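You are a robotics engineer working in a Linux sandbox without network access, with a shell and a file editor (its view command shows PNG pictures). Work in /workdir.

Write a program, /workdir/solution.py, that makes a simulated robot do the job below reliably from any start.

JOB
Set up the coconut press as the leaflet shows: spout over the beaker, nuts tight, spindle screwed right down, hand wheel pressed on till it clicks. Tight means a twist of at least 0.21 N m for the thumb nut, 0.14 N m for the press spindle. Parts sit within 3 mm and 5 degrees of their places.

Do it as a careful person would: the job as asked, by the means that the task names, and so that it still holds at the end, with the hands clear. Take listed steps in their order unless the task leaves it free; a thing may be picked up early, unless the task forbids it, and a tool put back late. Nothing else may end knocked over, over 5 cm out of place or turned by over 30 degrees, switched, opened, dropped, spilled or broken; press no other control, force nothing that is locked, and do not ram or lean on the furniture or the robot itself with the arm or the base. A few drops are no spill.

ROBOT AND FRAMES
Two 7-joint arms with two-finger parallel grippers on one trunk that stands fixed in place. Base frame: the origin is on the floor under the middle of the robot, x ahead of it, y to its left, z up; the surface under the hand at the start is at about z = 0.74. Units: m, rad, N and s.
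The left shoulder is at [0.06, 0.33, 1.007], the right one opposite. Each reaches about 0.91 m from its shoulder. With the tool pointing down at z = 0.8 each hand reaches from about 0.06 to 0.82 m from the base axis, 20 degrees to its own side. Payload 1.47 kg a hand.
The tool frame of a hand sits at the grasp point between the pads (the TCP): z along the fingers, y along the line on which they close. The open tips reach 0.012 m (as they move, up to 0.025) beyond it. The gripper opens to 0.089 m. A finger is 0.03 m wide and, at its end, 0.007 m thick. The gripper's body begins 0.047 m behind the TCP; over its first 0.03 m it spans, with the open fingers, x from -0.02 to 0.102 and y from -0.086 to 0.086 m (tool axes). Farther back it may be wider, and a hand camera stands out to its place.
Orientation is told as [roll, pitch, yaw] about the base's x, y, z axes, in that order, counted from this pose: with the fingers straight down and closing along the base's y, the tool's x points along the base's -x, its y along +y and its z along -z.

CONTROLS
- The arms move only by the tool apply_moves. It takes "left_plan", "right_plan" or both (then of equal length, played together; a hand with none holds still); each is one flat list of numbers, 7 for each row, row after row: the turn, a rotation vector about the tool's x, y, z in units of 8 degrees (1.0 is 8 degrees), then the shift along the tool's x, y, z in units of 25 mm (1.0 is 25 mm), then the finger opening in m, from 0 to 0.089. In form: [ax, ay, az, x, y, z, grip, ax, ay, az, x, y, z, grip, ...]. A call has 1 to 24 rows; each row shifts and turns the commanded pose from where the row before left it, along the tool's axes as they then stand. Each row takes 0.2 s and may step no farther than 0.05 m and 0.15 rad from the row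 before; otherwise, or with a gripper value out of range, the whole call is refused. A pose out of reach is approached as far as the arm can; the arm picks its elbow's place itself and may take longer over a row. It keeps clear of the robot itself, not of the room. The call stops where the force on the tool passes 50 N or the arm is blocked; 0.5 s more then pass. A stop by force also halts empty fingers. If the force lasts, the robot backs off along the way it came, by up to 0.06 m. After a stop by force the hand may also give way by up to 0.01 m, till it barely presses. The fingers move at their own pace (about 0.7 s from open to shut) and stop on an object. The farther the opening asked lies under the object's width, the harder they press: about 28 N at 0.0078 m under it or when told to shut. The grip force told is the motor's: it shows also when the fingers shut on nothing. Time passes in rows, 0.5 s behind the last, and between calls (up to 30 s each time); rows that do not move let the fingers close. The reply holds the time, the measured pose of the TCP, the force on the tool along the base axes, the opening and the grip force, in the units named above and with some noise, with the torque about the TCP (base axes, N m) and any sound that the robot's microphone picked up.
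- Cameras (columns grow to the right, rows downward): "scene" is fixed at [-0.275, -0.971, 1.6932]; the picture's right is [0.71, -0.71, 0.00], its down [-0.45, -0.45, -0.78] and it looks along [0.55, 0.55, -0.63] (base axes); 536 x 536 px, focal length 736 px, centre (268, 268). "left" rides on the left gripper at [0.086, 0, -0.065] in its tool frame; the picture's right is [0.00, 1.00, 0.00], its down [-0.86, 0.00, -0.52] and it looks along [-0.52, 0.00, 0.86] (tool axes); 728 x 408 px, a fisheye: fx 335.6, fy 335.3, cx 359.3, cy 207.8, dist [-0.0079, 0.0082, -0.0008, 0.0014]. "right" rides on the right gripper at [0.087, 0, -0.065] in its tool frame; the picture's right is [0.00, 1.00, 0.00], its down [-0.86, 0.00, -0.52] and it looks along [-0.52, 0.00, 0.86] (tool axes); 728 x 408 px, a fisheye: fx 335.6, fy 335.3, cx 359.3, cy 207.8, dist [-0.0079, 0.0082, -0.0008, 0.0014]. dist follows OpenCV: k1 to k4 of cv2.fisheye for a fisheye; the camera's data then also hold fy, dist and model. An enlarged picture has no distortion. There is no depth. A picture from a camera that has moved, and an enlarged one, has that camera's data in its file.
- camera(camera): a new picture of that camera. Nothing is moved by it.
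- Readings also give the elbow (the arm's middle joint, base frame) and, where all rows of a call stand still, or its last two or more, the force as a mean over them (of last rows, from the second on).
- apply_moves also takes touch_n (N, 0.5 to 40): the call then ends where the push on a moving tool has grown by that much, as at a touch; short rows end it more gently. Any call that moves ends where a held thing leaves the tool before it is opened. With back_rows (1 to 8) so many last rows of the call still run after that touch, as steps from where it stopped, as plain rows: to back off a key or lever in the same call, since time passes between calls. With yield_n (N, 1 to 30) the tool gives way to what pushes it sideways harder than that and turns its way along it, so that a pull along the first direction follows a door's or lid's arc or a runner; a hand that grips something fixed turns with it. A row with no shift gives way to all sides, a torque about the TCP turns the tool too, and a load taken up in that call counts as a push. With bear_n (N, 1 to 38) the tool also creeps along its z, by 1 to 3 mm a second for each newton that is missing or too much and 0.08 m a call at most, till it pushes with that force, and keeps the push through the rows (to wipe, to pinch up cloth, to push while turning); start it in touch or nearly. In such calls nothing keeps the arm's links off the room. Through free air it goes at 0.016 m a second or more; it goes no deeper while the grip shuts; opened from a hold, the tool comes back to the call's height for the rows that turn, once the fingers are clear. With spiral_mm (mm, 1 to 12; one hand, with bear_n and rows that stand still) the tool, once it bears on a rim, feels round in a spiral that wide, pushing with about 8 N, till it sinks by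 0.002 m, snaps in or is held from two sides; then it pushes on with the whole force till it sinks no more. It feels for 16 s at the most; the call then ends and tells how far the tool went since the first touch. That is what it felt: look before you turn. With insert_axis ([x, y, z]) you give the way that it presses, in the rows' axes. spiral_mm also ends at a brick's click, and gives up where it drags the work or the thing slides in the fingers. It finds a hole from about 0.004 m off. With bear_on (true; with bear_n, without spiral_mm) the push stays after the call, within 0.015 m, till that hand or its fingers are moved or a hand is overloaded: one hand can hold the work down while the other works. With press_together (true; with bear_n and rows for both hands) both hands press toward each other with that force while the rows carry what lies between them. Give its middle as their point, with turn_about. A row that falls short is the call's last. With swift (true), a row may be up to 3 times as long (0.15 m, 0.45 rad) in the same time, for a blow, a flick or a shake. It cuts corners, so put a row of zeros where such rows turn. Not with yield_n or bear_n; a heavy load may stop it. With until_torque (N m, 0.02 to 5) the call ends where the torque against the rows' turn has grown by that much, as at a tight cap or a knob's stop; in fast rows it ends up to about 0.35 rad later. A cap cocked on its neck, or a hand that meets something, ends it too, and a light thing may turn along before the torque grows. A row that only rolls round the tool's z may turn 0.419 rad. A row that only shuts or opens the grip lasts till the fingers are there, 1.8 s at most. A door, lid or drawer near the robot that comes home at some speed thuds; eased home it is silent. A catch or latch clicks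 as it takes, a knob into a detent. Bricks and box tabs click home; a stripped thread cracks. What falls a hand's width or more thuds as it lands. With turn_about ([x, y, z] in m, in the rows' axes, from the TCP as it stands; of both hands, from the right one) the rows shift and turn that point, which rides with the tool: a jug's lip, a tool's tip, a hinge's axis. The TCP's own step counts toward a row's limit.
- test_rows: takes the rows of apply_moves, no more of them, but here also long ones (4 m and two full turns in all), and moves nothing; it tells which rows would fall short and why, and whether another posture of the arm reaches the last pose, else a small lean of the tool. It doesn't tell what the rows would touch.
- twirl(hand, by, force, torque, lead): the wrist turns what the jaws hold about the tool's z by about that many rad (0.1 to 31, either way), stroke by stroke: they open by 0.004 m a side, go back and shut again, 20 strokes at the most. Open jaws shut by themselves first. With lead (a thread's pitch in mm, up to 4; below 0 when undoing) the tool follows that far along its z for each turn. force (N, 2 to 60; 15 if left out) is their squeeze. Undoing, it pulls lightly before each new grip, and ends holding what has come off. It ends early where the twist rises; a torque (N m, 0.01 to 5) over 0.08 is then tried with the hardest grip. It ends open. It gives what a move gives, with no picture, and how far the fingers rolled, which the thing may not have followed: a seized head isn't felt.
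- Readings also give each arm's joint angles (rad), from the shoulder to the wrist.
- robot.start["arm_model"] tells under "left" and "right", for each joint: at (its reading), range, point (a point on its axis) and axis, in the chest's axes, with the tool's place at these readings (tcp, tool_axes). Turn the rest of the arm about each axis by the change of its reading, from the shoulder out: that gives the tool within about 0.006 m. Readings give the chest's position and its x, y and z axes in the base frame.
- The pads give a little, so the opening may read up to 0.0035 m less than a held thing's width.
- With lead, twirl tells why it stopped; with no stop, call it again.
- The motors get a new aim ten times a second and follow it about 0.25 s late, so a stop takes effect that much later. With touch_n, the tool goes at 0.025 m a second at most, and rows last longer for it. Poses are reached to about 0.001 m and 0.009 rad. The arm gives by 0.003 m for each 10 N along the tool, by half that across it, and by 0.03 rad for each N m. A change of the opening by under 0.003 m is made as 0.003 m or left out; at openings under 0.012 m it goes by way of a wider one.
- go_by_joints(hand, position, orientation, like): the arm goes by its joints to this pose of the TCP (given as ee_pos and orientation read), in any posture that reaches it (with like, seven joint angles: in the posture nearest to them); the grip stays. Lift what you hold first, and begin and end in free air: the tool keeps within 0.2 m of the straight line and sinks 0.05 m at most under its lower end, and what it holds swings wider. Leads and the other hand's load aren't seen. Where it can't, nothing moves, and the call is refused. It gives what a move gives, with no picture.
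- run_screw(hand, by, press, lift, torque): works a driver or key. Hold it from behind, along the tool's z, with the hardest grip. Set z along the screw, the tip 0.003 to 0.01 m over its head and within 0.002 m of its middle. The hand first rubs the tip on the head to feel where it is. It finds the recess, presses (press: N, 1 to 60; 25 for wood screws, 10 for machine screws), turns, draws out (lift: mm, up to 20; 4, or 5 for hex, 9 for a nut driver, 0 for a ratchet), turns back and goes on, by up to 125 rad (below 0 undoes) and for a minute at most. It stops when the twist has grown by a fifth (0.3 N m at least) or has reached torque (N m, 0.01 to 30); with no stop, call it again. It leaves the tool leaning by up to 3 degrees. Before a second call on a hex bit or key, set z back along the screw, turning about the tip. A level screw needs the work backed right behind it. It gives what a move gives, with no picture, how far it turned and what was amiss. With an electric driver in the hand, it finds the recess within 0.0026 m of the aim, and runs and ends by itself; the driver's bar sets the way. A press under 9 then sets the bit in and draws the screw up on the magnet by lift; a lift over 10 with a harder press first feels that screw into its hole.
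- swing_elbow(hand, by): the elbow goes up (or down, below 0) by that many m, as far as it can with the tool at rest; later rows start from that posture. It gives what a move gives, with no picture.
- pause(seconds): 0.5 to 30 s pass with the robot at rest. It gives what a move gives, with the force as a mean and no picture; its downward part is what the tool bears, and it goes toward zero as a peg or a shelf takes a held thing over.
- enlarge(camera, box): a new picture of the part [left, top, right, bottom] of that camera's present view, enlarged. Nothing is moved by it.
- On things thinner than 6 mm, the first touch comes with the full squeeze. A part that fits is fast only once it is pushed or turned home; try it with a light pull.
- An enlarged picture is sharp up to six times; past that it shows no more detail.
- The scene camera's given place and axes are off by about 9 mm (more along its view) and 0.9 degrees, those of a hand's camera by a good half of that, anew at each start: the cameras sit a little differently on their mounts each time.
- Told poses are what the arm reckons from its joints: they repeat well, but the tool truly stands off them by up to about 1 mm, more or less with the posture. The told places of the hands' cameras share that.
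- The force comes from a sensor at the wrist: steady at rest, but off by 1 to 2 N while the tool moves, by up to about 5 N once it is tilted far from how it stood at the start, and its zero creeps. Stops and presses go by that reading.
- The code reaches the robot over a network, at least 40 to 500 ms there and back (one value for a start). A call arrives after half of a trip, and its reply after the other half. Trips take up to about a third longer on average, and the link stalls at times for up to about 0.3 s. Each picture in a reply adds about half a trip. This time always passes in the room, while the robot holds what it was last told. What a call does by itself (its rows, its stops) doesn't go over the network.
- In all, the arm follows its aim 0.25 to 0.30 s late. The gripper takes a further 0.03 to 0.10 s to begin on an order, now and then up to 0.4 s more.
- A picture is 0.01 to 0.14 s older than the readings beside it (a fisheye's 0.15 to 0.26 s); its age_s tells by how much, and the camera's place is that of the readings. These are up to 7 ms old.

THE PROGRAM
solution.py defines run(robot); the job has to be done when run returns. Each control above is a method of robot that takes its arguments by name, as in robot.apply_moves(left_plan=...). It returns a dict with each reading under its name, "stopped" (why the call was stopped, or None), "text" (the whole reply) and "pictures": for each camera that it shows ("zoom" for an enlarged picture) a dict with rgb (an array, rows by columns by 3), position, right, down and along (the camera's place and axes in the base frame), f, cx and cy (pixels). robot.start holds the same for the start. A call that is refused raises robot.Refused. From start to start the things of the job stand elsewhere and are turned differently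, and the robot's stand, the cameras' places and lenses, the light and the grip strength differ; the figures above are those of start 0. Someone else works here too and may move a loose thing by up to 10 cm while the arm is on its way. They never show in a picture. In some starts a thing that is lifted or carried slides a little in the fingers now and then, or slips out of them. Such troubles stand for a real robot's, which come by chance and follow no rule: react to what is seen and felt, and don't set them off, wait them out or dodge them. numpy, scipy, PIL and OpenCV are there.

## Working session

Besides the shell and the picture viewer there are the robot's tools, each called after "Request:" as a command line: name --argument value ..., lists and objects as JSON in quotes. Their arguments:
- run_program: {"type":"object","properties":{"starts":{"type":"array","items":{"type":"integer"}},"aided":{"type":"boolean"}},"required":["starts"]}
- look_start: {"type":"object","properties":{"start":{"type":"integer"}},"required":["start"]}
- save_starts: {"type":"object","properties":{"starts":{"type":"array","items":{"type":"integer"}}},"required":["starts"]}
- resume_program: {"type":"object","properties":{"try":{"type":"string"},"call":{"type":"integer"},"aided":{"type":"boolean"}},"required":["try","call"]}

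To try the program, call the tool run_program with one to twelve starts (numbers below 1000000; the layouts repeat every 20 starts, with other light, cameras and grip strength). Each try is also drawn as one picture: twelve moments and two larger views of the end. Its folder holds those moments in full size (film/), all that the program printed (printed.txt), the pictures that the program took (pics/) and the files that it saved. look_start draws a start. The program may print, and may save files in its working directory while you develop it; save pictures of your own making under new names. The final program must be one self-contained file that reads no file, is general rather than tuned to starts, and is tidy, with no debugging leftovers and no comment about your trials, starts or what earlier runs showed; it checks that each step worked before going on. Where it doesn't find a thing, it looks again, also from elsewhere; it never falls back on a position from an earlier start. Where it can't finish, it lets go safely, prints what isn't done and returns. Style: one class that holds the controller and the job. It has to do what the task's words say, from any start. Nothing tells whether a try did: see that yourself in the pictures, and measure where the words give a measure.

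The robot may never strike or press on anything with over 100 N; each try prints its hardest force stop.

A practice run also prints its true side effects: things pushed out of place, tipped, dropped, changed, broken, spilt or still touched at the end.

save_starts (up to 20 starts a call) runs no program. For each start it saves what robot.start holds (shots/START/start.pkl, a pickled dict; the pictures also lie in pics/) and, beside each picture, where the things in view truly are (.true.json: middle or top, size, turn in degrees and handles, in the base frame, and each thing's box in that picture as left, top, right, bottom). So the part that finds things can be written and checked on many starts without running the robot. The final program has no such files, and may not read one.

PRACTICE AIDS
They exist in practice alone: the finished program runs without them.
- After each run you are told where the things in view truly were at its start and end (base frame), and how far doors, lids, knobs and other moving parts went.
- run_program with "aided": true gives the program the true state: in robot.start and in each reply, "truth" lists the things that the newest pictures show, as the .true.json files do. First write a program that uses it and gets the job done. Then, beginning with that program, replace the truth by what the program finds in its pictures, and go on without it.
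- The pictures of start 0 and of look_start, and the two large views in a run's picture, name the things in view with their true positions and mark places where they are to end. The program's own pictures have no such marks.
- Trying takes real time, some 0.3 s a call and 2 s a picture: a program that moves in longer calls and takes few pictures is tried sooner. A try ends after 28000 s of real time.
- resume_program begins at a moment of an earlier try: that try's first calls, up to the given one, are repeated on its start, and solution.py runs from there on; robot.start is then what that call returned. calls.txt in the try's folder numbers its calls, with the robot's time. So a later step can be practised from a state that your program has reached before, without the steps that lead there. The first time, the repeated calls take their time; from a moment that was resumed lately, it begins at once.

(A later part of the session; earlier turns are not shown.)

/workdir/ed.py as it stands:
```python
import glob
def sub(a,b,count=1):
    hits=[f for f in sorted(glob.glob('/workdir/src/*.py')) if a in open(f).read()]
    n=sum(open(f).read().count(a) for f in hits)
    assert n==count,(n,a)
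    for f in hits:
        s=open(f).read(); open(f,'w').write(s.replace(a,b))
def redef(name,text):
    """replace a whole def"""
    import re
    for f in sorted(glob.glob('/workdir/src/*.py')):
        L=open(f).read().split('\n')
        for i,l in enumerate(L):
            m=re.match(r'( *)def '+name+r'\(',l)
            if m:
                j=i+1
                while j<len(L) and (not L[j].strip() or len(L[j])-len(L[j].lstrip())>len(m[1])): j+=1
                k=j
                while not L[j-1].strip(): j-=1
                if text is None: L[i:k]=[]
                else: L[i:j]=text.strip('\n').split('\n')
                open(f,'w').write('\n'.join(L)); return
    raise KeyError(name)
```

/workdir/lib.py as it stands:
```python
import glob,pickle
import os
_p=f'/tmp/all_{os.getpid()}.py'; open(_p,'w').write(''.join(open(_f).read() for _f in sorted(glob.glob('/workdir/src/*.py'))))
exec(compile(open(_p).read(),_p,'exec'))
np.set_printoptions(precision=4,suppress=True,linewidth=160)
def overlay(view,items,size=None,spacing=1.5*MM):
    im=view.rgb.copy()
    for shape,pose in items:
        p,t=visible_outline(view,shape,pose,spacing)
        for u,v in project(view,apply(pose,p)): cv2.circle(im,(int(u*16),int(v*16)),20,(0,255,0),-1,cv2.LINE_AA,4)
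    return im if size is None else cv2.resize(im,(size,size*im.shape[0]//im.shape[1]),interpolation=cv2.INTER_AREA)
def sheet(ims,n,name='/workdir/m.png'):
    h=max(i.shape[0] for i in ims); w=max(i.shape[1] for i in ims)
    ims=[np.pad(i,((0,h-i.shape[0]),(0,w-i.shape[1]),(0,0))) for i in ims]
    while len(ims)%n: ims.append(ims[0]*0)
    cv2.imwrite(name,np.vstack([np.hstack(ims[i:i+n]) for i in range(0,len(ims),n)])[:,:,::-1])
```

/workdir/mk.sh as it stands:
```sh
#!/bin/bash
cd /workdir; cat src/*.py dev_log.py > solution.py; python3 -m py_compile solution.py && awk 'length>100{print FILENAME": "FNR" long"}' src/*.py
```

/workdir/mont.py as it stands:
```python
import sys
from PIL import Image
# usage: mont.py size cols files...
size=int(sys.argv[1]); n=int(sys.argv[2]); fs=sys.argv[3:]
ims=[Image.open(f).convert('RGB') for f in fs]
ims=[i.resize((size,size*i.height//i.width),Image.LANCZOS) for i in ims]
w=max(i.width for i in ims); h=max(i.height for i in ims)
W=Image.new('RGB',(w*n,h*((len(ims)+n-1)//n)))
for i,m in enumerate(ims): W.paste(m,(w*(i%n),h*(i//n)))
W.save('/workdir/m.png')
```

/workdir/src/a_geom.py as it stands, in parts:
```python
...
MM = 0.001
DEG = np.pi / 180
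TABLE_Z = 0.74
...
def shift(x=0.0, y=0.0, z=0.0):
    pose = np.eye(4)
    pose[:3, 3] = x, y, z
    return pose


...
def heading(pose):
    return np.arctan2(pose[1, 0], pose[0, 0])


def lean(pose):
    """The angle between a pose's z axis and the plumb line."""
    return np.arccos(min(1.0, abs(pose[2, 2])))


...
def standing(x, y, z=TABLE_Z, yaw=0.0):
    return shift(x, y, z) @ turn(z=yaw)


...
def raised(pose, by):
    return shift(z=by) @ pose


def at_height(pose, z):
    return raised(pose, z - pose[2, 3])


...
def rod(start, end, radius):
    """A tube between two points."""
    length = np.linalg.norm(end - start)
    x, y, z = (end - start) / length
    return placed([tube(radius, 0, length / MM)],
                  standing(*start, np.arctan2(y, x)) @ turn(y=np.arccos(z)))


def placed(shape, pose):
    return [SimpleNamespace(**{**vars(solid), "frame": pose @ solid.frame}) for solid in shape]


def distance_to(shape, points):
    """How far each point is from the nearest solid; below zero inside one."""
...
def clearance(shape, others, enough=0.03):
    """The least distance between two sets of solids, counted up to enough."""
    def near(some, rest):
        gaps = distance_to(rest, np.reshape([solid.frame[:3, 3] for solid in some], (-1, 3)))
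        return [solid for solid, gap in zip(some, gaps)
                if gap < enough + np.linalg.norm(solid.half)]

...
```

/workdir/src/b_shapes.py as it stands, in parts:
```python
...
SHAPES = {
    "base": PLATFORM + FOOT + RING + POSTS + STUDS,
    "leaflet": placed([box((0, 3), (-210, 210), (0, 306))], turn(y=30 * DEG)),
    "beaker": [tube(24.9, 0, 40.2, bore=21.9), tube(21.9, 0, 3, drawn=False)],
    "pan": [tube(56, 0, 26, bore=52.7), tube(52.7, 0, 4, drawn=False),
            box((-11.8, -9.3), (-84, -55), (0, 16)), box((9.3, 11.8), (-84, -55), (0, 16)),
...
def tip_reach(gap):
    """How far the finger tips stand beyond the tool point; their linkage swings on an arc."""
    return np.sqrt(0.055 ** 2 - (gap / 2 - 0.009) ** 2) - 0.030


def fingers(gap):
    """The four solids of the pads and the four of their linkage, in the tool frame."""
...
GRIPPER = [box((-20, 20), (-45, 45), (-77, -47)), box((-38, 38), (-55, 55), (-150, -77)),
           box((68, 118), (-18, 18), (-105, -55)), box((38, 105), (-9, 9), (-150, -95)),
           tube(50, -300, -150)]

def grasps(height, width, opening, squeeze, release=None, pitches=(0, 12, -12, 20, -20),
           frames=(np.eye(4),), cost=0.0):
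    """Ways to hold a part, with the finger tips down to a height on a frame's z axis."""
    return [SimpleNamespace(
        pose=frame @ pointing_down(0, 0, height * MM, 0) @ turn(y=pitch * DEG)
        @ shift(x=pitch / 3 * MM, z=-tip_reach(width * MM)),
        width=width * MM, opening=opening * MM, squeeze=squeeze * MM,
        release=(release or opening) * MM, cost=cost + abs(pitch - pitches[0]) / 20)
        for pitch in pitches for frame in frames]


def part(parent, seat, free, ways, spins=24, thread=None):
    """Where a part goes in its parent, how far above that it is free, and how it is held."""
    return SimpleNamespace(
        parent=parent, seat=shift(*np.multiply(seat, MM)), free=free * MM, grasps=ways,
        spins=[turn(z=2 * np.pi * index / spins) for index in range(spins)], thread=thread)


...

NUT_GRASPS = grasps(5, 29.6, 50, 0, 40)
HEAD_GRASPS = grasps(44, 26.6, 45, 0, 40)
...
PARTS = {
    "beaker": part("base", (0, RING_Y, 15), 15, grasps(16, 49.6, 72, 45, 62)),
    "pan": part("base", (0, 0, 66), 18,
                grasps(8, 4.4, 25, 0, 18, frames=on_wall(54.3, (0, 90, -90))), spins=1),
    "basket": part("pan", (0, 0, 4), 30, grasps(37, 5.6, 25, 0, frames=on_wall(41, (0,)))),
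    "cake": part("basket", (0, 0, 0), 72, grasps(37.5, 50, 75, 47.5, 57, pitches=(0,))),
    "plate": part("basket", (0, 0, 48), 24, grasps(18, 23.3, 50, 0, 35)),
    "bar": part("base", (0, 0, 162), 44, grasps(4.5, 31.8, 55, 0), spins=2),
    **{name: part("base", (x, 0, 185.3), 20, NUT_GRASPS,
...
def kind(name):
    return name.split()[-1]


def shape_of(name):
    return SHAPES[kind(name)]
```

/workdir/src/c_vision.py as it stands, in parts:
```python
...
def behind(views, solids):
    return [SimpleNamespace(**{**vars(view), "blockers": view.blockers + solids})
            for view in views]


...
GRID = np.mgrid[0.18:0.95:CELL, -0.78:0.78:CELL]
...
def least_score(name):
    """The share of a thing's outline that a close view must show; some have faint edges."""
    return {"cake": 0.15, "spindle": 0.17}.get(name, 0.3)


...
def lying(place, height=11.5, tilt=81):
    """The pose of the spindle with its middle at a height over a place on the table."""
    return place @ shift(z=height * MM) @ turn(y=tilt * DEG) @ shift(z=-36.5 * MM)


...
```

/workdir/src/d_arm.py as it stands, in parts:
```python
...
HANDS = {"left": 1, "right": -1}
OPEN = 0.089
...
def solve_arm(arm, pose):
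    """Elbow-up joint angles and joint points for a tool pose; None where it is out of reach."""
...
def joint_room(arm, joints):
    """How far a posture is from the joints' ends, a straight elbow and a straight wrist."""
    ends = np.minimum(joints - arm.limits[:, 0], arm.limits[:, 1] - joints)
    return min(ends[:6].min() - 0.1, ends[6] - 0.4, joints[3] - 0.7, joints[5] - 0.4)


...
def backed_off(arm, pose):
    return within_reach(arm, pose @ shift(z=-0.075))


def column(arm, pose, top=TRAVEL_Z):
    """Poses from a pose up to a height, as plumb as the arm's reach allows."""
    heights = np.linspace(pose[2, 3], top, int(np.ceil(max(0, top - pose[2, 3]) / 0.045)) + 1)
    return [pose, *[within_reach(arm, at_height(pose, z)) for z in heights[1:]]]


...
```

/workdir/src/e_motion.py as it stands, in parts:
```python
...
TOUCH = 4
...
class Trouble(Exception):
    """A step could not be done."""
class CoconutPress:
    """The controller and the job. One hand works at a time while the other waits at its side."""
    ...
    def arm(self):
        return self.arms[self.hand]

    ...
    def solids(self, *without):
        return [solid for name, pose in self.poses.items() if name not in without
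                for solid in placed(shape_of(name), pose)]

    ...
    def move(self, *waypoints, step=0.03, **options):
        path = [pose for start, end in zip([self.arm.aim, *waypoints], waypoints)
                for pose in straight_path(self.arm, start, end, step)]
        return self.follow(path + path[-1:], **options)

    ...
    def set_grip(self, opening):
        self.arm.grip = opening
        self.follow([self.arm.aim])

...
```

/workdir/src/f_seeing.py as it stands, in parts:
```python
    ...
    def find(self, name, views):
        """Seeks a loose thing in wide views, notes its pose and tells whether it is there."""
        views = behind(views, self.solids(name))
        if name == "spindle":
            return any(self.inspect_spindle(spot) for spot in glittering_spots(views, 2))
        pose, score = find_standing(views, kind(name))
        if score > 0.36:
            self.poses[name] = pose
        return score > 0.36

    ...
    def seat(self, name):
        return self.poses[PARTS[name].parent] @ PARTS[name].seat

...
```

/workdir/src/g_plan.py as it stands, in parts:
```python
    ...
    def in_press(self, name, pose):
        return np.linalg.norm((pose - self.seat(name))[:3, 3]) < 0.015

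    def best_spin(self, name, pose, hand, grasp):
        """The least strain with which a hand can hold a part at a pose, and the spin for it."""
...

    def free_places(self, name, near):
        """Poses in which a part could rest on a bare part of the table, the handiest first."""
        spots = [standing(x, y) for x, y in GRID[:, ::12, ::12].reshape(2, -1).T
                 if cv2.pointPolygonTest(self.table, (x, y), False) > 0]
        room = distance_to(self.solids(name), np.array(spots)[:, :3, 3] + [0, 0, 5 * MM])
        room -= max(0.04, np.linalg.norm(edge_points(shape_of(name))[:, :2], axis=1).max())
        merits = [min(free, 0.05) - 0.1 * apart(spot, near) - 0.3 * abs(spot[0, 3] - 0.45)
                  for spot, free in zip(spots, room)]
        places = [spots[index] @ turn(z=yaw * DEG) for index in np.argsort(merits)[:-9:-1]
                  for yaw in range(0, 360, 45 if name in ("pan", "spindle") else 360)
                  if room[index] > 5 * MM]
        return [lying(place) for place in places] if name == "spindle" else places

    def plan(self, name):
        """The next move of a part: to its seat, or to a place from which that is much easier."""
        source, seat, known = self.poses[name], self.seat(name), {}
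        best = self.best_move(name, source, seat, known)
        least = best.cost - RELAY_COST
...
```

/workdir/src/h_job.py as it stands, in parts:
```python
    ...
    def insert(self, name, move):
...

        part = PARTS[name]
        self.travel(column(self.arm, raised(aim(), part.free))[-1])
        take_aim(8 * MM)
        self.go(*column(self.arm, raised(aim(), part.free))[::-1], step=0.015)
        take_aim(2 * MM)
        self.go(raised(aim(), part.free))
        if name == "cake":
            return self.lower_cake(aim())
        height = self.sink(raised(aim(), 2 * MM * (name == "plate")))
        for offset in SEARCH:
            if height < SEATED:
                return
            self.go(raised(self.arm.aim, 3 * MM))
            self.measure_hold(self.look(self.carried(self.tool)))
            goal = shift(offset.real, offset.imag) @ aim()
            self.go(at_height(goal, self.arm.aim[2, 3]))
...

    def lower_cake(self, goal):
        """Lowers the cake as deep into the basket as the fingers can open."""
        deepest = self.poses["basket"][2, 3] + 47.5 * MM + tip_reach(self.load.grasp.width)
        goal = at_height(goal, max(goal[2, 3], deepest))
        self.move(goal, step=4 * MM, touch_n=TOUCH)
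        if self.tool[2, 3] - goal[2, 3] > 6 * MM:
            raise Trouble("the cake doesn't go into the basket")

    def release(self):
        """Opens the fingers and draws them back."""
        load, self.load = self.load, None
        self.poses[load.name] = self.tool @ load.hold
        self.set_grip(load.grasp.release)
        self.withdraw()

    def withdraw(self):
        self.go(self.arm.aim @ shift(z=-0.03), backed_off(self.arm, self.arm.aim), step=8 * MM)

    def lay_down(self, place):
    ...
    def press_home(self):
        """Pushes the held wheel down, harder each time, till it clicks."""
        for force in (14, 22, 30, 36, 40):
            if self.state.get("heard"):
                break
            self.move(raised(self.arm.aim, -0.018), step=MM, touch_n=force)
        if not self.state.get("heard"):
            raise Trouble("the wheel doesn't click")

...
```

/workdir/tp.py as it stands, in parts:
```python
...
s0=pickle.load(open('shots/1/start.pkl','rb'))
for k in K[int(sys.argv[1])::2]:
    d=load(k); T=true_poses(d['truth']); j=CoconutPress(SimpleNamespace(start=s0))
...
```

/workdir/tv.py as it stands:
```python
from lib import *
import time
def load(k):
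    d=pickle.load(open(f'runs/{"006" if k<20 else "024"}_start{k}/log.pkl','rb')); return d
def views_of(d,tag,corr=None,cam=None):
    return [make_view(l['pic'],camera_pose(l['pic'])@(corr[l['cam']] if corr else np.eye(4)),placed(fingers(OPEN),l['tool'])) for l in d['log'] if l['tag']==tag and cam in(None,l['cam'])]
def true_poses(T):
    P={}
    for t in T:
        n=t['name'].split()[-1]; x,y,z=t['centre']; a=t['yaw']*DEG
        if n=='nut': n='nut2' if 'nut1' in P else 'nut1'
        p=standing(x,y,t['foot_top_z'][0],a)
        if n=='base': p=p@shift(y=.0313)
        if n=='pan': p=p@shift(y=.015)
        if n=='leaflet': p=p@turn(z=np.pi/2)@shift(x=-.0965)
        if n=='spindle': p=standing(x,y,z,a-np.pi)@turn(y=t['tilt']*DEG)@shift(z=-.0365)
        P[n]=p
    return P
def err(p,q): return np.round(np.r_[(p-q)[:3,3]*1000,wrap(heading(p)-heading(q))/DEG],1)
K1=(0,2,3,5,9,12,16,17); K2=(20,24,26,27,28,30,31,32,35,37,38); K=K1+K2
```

View /workdir/m.png

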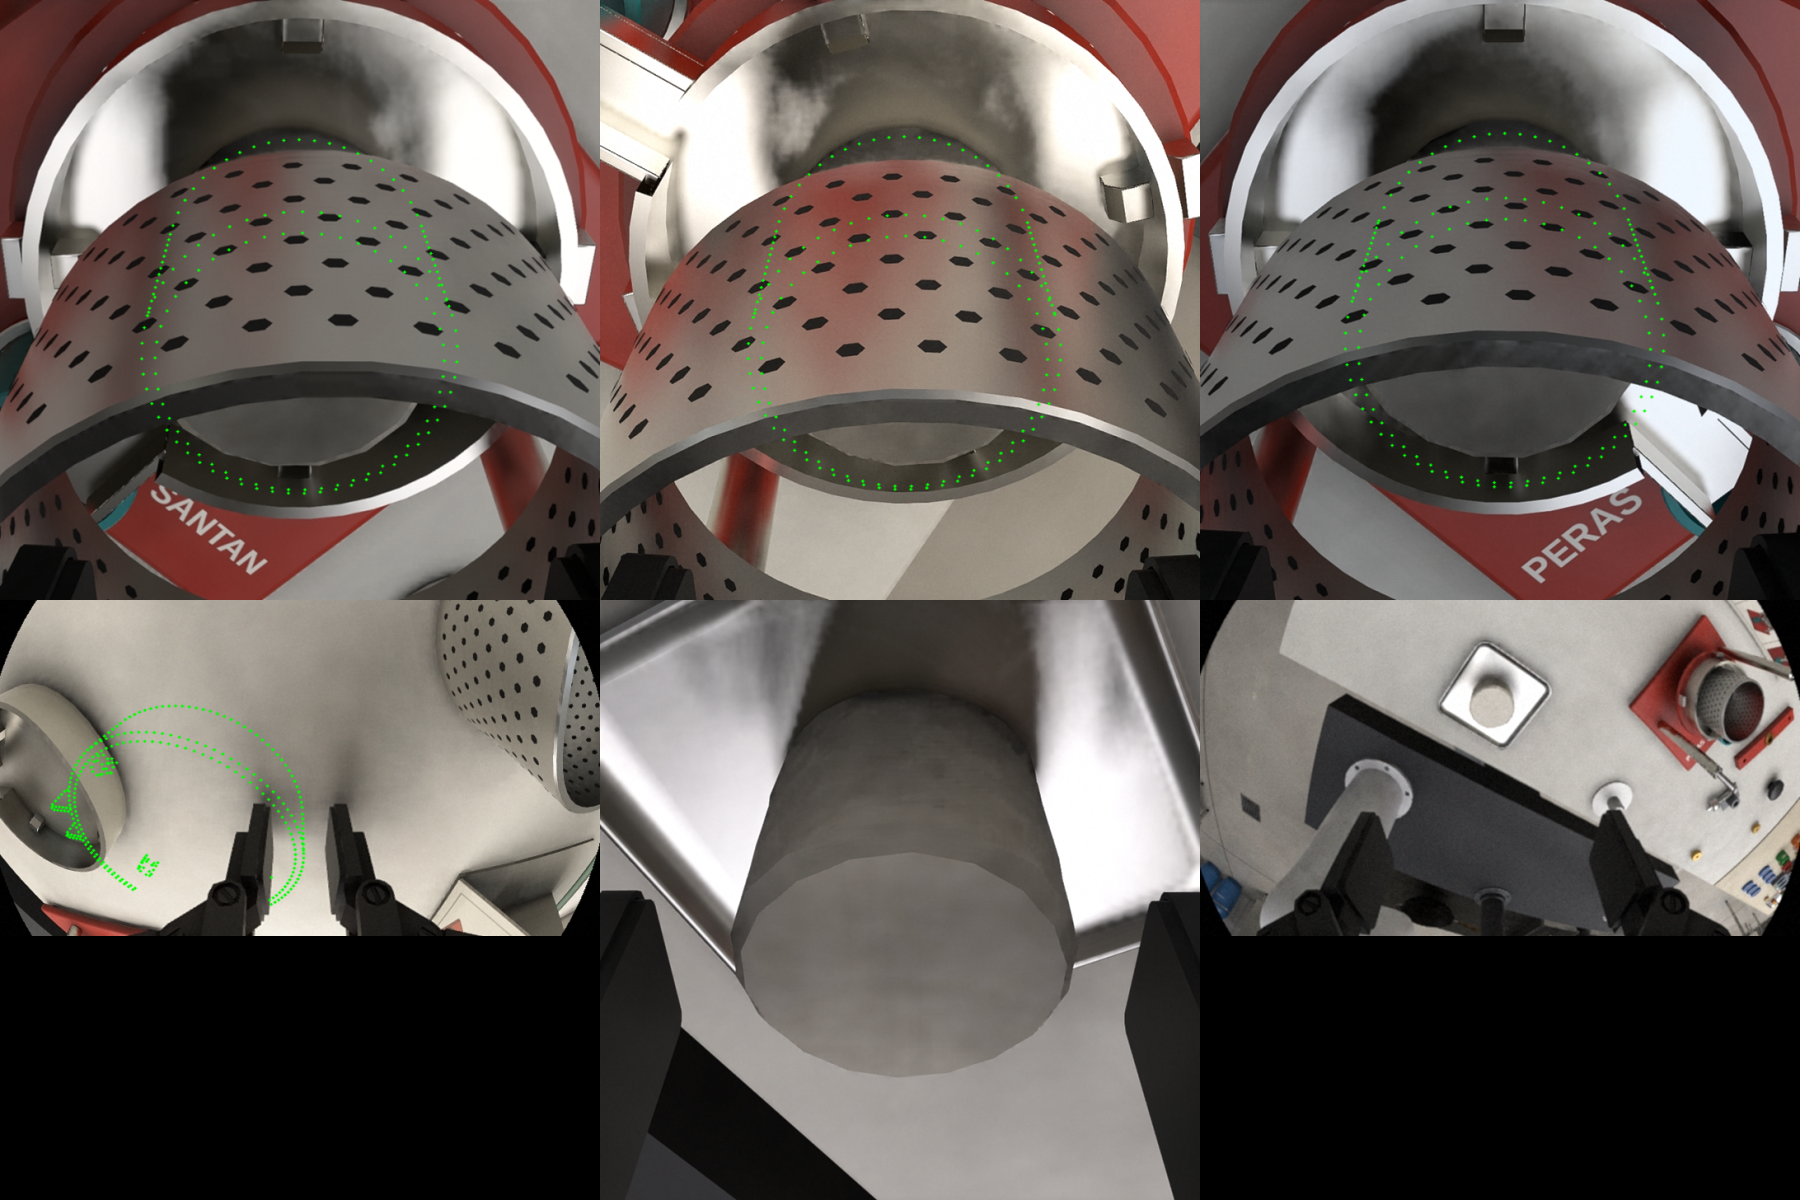

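```bash
cd /workdir && cat > t.py <<'E'
from tv import *
import sys
s0=pickle.load(open('shots/1/start.pkl','rb'))
def why(arm,tool,gap,solids,load=()):
    if arm.side*tool[1,3]<=-.3: return 'side'
    s=solve_arm(arm,tool)
    if not s: return 'reach'
    j,pts=s
    if joint_room(arm,j)<0: return f'J{np.round(j[[3,5,6]],2)}'
    pads, body = placed(fingers(gap)[:4], tool), placed(fingers(gap)[4:] + GRIPPER, tool)
    c=clearance(pads+placed(load,tool),solids,.012); w=clearance(body+rod(pts[3],pts[5],55),solids)
    return f'{c*1000:.0f}/{w*1000:.0f}'
for k,name in ((16,'pan'),(31,'bar')):
    d=load(k); T=true_poses(d['truth']); j=CoconutPress(SimpleNamespace(start=s0))
    T['first nut']=T.pop('nut1'); T['second nut']=T.pop('nut2')
    j.poses={n:p for n,p in T.items() if kind(n) in SHAPES}
    for n in PARTS:
        if n==name: break
        j.poses[n]=j.seat(n)
    print(k,[(n,j.poses[n][:2,3],round(heading(j.poses[n])/DEG)) for n in (name,'base','leaflet') if n in j.poses])
    for lab,pose in (('src',j.poses[name]),('seat',j.seat(name))):
        for h in HANDS:
            print(lab,h,[(i,round(c,1)) for i,g in enumerate(PARTS[name].grasps) for c in [j.best_spin(name,pose,h,g)[0]] if np.isfinite(c)])
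    pose=j.poses[name] if k==31 else j.seat(name); arm=j.arms['right' if k==31 else 'left']
    for i,g in enumerate(PARTS[name].grasps[:12]):
        for sp in PARTS[name].spins:
            tool=pose@sp@g.pose; print(i,[why(arm,p,g.release,j.solids(name)) for p in [tool, tool @ shift(z=-0.035), *column(arm, backed_off(arm, tool))]])
E
python3 t.py | sed 's/np.float64//g'
```

```text
16 [('pan', array([0.669, 0.231]), 180), ('base', array([0.6132, 0.0529]), -27), ('leaflet', array([0.773 , 0.1149]), 6)]
src left [(1, (0.7)), (2, (0.9)), (3, (1.0)), (7, (1.4)), (8, (1.1)), (9, (0.9)), (14, (0.8)), (15, (1.1)), (20, (1.3)), (21, (1.0)), (26, (1.0)), (27, (1.3))]
src right []
seat left [(0, (0.3)), (6, (1.0))]
seat right [(6, (1.2)), (13, (1.2))]
0 ['8/28', '12/30', '12/30', '12/30', '12/30', '12/30']
1 ['J[1.52 0.98 3.05]', 'J[1.48 1.06 3.05]', 'J[1.42 1.16 3.05]', 'J[1.34 1.27 3.05]', 'J[1.22 1.38 3.05]', 'J[1.07 1.52 3.05]']
2 ['-2/-20', '-2/-15', '2/-5', '8/30', '12/30', '12/30']
3 ['-2/-20', '-2/-15', '2/-5', '8/30', '12/30', '12/30']
4 ['-2/-20', '-2/-15', '2/-5', '8/30', '12/30', '12/30']
5 ['-2/-20', '-2/-15', '2/-5', '8/30', '12/30', '12/30']
6 ['5/17', '12/17', '12/30', '12/30', '12/30', '12/30']
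7 ['J[1.13 1.37 3.06]', 'J[1.01 1.48 3.06]', 'J[0.8  1.63 3.06]', 'J[0.69 1.75 3.06]', 'J[0.67 1.83 3.05]', 'J[0.64 1.91 3.05]']
8 ['-2/-18', '-2/-4', '2/1', '8/30', '12/30', '12/30']
9 ['-2/-18', '-2/-4', '2/1', '8/30', '12/30', '12/30']
10 ['-2/-18', '-2/-4', '2/1', '8/30', '12/30', '12/30']
11 ['-2/-18', '-2/-4', '2/1', '8/30', '12/30', '12/30']
31 [('bar', array([ 0.577, -0.146]), 177), ('base', array([ 0.5772, -0.0037]), -95), ('leaflet', array([0.7377, 0.0823]), 4)]
src left []
src right []
seat left [(0, (0.3)), (1, (0.2)), (2, (0.3)), (3, (0.3)), (4, (0.4))]
seat right [(0, (0.3)), (1, (0.2)), (2, (0.3)), (3, (0.3)), (4, (0.5))]
0 ['J[ 1.91  0.69 -2.75]', 'J[ 1.91  0.76 -2.75]', 'J[ 1.88  0.86 -2.75]', 'J[ 1.84  0.95 -2.75]', 'J[ 1.79  1.05 -2.75]', 'J[ 1.72  1.16 -2.75]', 'J[ 1.63  1.26 -2.75]', 'J[ 1.53  1.37 -2.75]']
0 ['8/-5', '12/-5', '12/-12', '12/-9', '12/6', '12/30', '12/30', '12/30']
1 ['J[ 1.67  1.01 -2.83]', 'J[ 1.62  1.09 -2.83]', 'J[ 1.55  1.19 -2.82]', 'J[ 1.5   1.29 -2.82]', 'J[ 1.44  1.38 -2.81]', 'J[ 1.35  1.49 -2.8 ]', 'J[ 1.24  1.6  -2.8 ]', 'J[ 1.09  1.72 -2.79]']
1 ['J[2.11 0.38 0.6 ]', '12/-10', '12/-5', '12/-2', '12/6', '12/30', '12/30', '12/30']
2 ['J[ 2.11  0.38 -2.54]', '12/-10', '12/-5', '12/-2', '12/6', '12/30', '12/30', 'J[ 1.85  1.07 -2.66]']
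2 ['8/-6', '12/-3', '12/4', '12/10', '12/15', '12/30', '12/30', '12/30']
3 ['J[ 1.47  1.23 -2.86]', 'J[ 1.39  1.32 -2.85]', 'J[ 1.27  1.44 -2.85]', 'J[ 1.21  1.53 -2.84]', 'J[ 1.13  1.63 -2.83]', 'J[ 1.02  1.74 -2.82]', 'J[ 0.84  1.88 -2.8 ]', 'reach']
3 ['J[2.19 0.22 0.96]', 'J[2.25 0.27 0.88]', 'J[2.29 0.35 0.81]', '12/5', '12/10', '12/30', '12/30', '12/30']
4 ['J[ 2.19  0.22 -2.18]', 'J[ 2.25  0.27 -2.26]', 'J[ 2.29  0.35 -2.34]', '12/5', '12/10', '12/30', '12/30', '12/30']
4 ['8/-1', '12/9', '12/24', '12/23', '12/27', '12/30', '12/30', 'reach']
```

```bash
cd /workdir && python3 - <<'E'
from ed import *
sub('pitches=(0, 12, -12, 20, -20),\n           frames','pitches=(0, 12, -12, 20, -20, 30, -30),\n           frames')
sub('''    "bar": part("base", (0, 0, 162), 44, grasps(4.5, 31.8, 55, 0), spins=2),''','''    "bar": part("base", (0, 0, 162), 44, BAR_GRASPS, spins=2),''')
sub('''NUT_GRASPS = grasps''','''BAR_GRASPS = [*grasps(4.5, 31.8, 48, 0),
              *grasps(3, 31.8, 44, 0, cost=2, frames=[shift(x=-0.025), shift(x=0.025)])]
NUT_GRASPS = grasps''')
sub('ends[6] - 0.4','ends[6] - 0.25')
E
cat >> t.py <<'E'
    j.table=cv2.convexHull(np.float32([p[:2,3] for p in T.values() if abs(p[1,3])<.7]))
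    print([p[:2,3] for p in j.free_places(name,j.poses[name])][::8 if k==16 else 1]); print(arm.limits)
    try: r=j.plan(name); print(r.cost,r.hand,r.goal[:3,3],lean(r.grasp.pose),r.grasp.cost)
    except Trouble as e: print(e)
E
python3 t.py | sed 's/np.float64//g' | grep -v "^[0-9]* \['"
```

```text
16 [('pan', array([0.669, 0.231]), 180), ('base', array([0.6132, 0.0529]), -27), ('leaflet', array([0.773 , 0.1149]), 6)]
src left [(1, (0.7)), (2, (0.9)), (3, (1.0)), (7, (1.4)), (8, (1.1)), (9, (0.9)), (14, (0.8)), (15, (1.1)), (20, (1.3)), (21, (1.0)), (26, (1.0)), (27, (1.3)), (32, (1.5)), (39, (1.5))]
src right [(31, (2.0)), (36, (2.0))]
seat left [(0, (0.3)), (6, (1.0))]
seat right [(6, (1.2)), (13, (1.2))]
[]
[[-3.0543  3.0543]
 [-2.0246  2.0595]
 [-3.0543  3.0543]
 [-0.0524  3.1591]
 [-3.0543  3.0543]
 [-1.6581  3.1067]
 [-3.0543  3.0543]]
the pan lies where no hand can take it
31 [('bar', array([ 0.577, -0.146]), 177), ('base', array([ 0.5772, -0.0037]), -95), ('leaflet', array([0.7377, 0.0823]), 4)]
src left [(17, (2.1)), (20, (2.1))]
src right [(12, (1.3))]
seat left [(0, (0.3)), (1, (0.2)), (2, (0.3)), (3, (0.3)), (4, (0.4)), (5, (0.3)), (6, (1.1)), (7, (0.3)), (8, (0.3)), (9, (0.2)), (10, (0.3)), (11, (0.4)), (12, (0.3)), (13, (0.3)), (14, (0.3)), (15, (1.0)), (16, (0.3)), (17, (0.3)), (18, (0.3)), (20, (0.3))]
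seat right [(0, (0.3)), (1, (0.2)), (2, (0.3)), (3, (0.3)), (4, (0.5)), (5, (0.3)), (6, (1.1)), (7, (0.2)), (8, (0.3)), (9, (0.2)), (10, (0.3)), (11, (0.4)), (12, (0.3)), (13, (0.3)), (14, (0.3)), (15, (1.0)), (16, (0.3)), (17, (0.3)), (18, (0.3)), (20, (0.4))]
[array([0.54 , 0.228]), array([0.576, 0.264]), array([0.576, 0.228]), array([0.576, 0.3  ])]
[[-3.0543  3.0543]
 [-2.0246  2.0595]
 [-3.0543  3.0543]
 [-0.0524  3.1591]
 [-3.0543  3.0543]
 [-1.6581  3.1067]
 [-3.0543  3.0543]]
4.347104338435393 right [ 0.5772 -0.0037  0.902 ] 0.2094395102393193 2.6
```

```bash
cd /workdir && python3 mont.py 536 3 shots/16/pics/*scene.png shots/11/pics/*scene.png shots/2/pics/*scene.png
```

```text
(no output)
```

View /workdir/m.png

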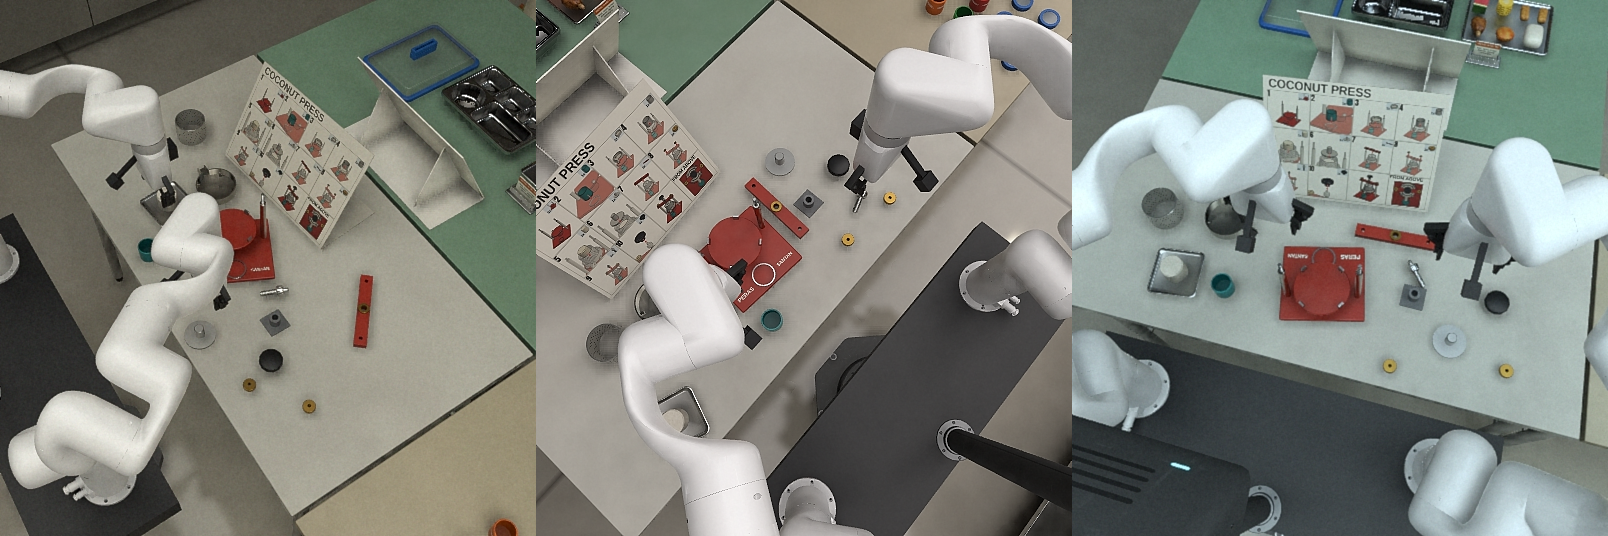

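```bash
cd /workdir && python3 - <<'E'
from ed import *
redef('free_places','''
    def free_places(self, name, near):
        """Poses in which a part could rest on a bare part of the table, the handiest first."""
        shape, solids = shape_of(name), self.solids(name)
        spots = np.array([(x, y, TABLE_Z + 5 * MM) for x, y in GRID[:, ::3, ::3].reshape(2, -1).T
                          if cv2.pointPolygonTest(self.table, (x, y), False) > 0])
        merits = (np.minimum(distance_to(solids, spots), 0.11) - 0.2 * np.abs(spots[:, 0] - 0.47)
                  - 0.1 * np.linalg.norm(spots[:, :2] - near[:2, 3], axis=1))
        for _ in range(10):
            spot = spots[merits.argmax()]
            merits[np.linalg.norm(spots - spot, axis=1) < 0.06] = -np.inf
            for yaw in range(0, 360, 45 if name in ("pan", "bar", "spindle") else 360):
                place = standing(*spot[:2], yaw=yaw * DEG)
                place = lying(place) if name == "spindle" else place
                if clearance(placed(shape, place), solids) > 0.01:
                    yield place
''')
redef('lower_cake','''
    def lower_cake(self, goal):
        """Lowers the cake as deep into the basket as the fingers can open there."""
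        deepest = self.poses["basket"][2, 3] + 51 * MM + tip_reach(self.load.grasp.width)
        goal = at_height(goal, max(goal[2, 3], deepest))
        self.move(goal, step=4 * MM, touch_n=TOUCH)
        if self.tool[2, 3] - goal[2, 3] > 6 * MM:
            raise Trouble("the cake doesn't go into the basket")
''')
redef('release','''
    def release(self):
        """Opens the fingers and draws them back; in the basket they first come off its wall."""
        load, self.load = self.load, None
        self.poses[load.name] = self.tool @ load.hold
        self.set_grip(load.grasp.release)
        if load.name == "cake":
            self.set_grip(load.grasp.width if self.in_press("cake", self.poses["cake"]) else OPEN)
        self.withdraw()
''')
sub('grasps(37.5, 50, 75, 47.5, 57, pitches=(0,))','grasps(37, 48, 75, 46.5, 57.5, pitches=(0,))')
sub('self.seat(name))[:3, 3]) < 0.015','self.seat(name))[:3, 3]) < 0.025')
sub('raised(self.arm.aim, -0.018), step=MM, touch_n=force','raised(self.arm.aim, -0.036), step=1.6 * MM, touch_n=force')
sub('''    """The share of a thing's outline that a close view must show; some have faint edges."""
    return {"cake": 0.15, "spindle": 0.17}.get(name, 0.3)''','''    """The share of a thing's outline that a close view must show; the spindle's is ragged."""
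    return 0.17 if name == "spindle" else 0.3''')
sub('''        views = behind(views, self.solids(name))
        if name == "spindle":''','''        views = behind(views, self.solids(name, "dish" if name == "cake" else None))
        if name == "spindle":''')
E
./mk.sh; export OMP_NUM_THREADS=1; sed -i 's/for k in K\[int(sys.argv\[1\])::2\]/for k in map(int,sys.argv[1:])/' tp.py; (timeout 500 python3 tp.py 16 2 > o0 2>&1 & timeout 500 python3 tp.py 31 35 > o1 2>&1; wait); cat o0 o1
```

```text
16:  beak r0 1.0(4s) pan l1 1.2(6s)RELAY pan l0 0.7(1s) bask l1 0.6(3s) cake l0 0.9(2s) plat l0 0.7(3s) bar r3 1.9(1s) nut r2 1.6(6s) [l 20 2.6 7s] nut r0 1.2(5s) [r 0 4.7 6s] spin r1 2.5(7s)RELAY spin r0 0.7(2s) [l 0 4.7 4s] whee r1 1.4(6s)
2:  beak r0 1.1(8s) pan l0 1.9(2s) bask l0 0.7(4s) cake l0 1.1(1s) plat r0 1.3(6s) bar r0 0.6(0s) nut l0 0.8(3s) [l 0 4.7 5s] nut r2 1.3(4s) [r 0 4.7 5s] spin l0 1.4(1s) [l 0 4.7 3s] whee r0 1.0(3s)
31:  beak r0 1.0(4s) pan l0 1.2(2s) bask l1 0.5(3s) cake l0 1.1(1s) plat r0 0.6(3s) bar r12 4.2(8s) nut r2 1.2(6s) [r 0 4.7 4s] nut r2 1.4(4s) [r 0 4.7 5s] spin r0 1.1(2s) [r 0 4.7 4s] whee r0 0.8(2s)
35:  beak l0 1.3(4s) pan l0 1.0(1s) bask l0 0.5(2s) cake l0 1.1(1s) plat l0 0.7(3s) bar r0 1.0(1s) nut r2 1.2(6s) [r 0 4.7 4s] nut r2 1.4(5s) [r 0 4.7 6s] spin r4 3.7(7s)RELAY spin r0 0.8(2s) [r 0 4.7 4s] whee r0 0.8(2s)
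```

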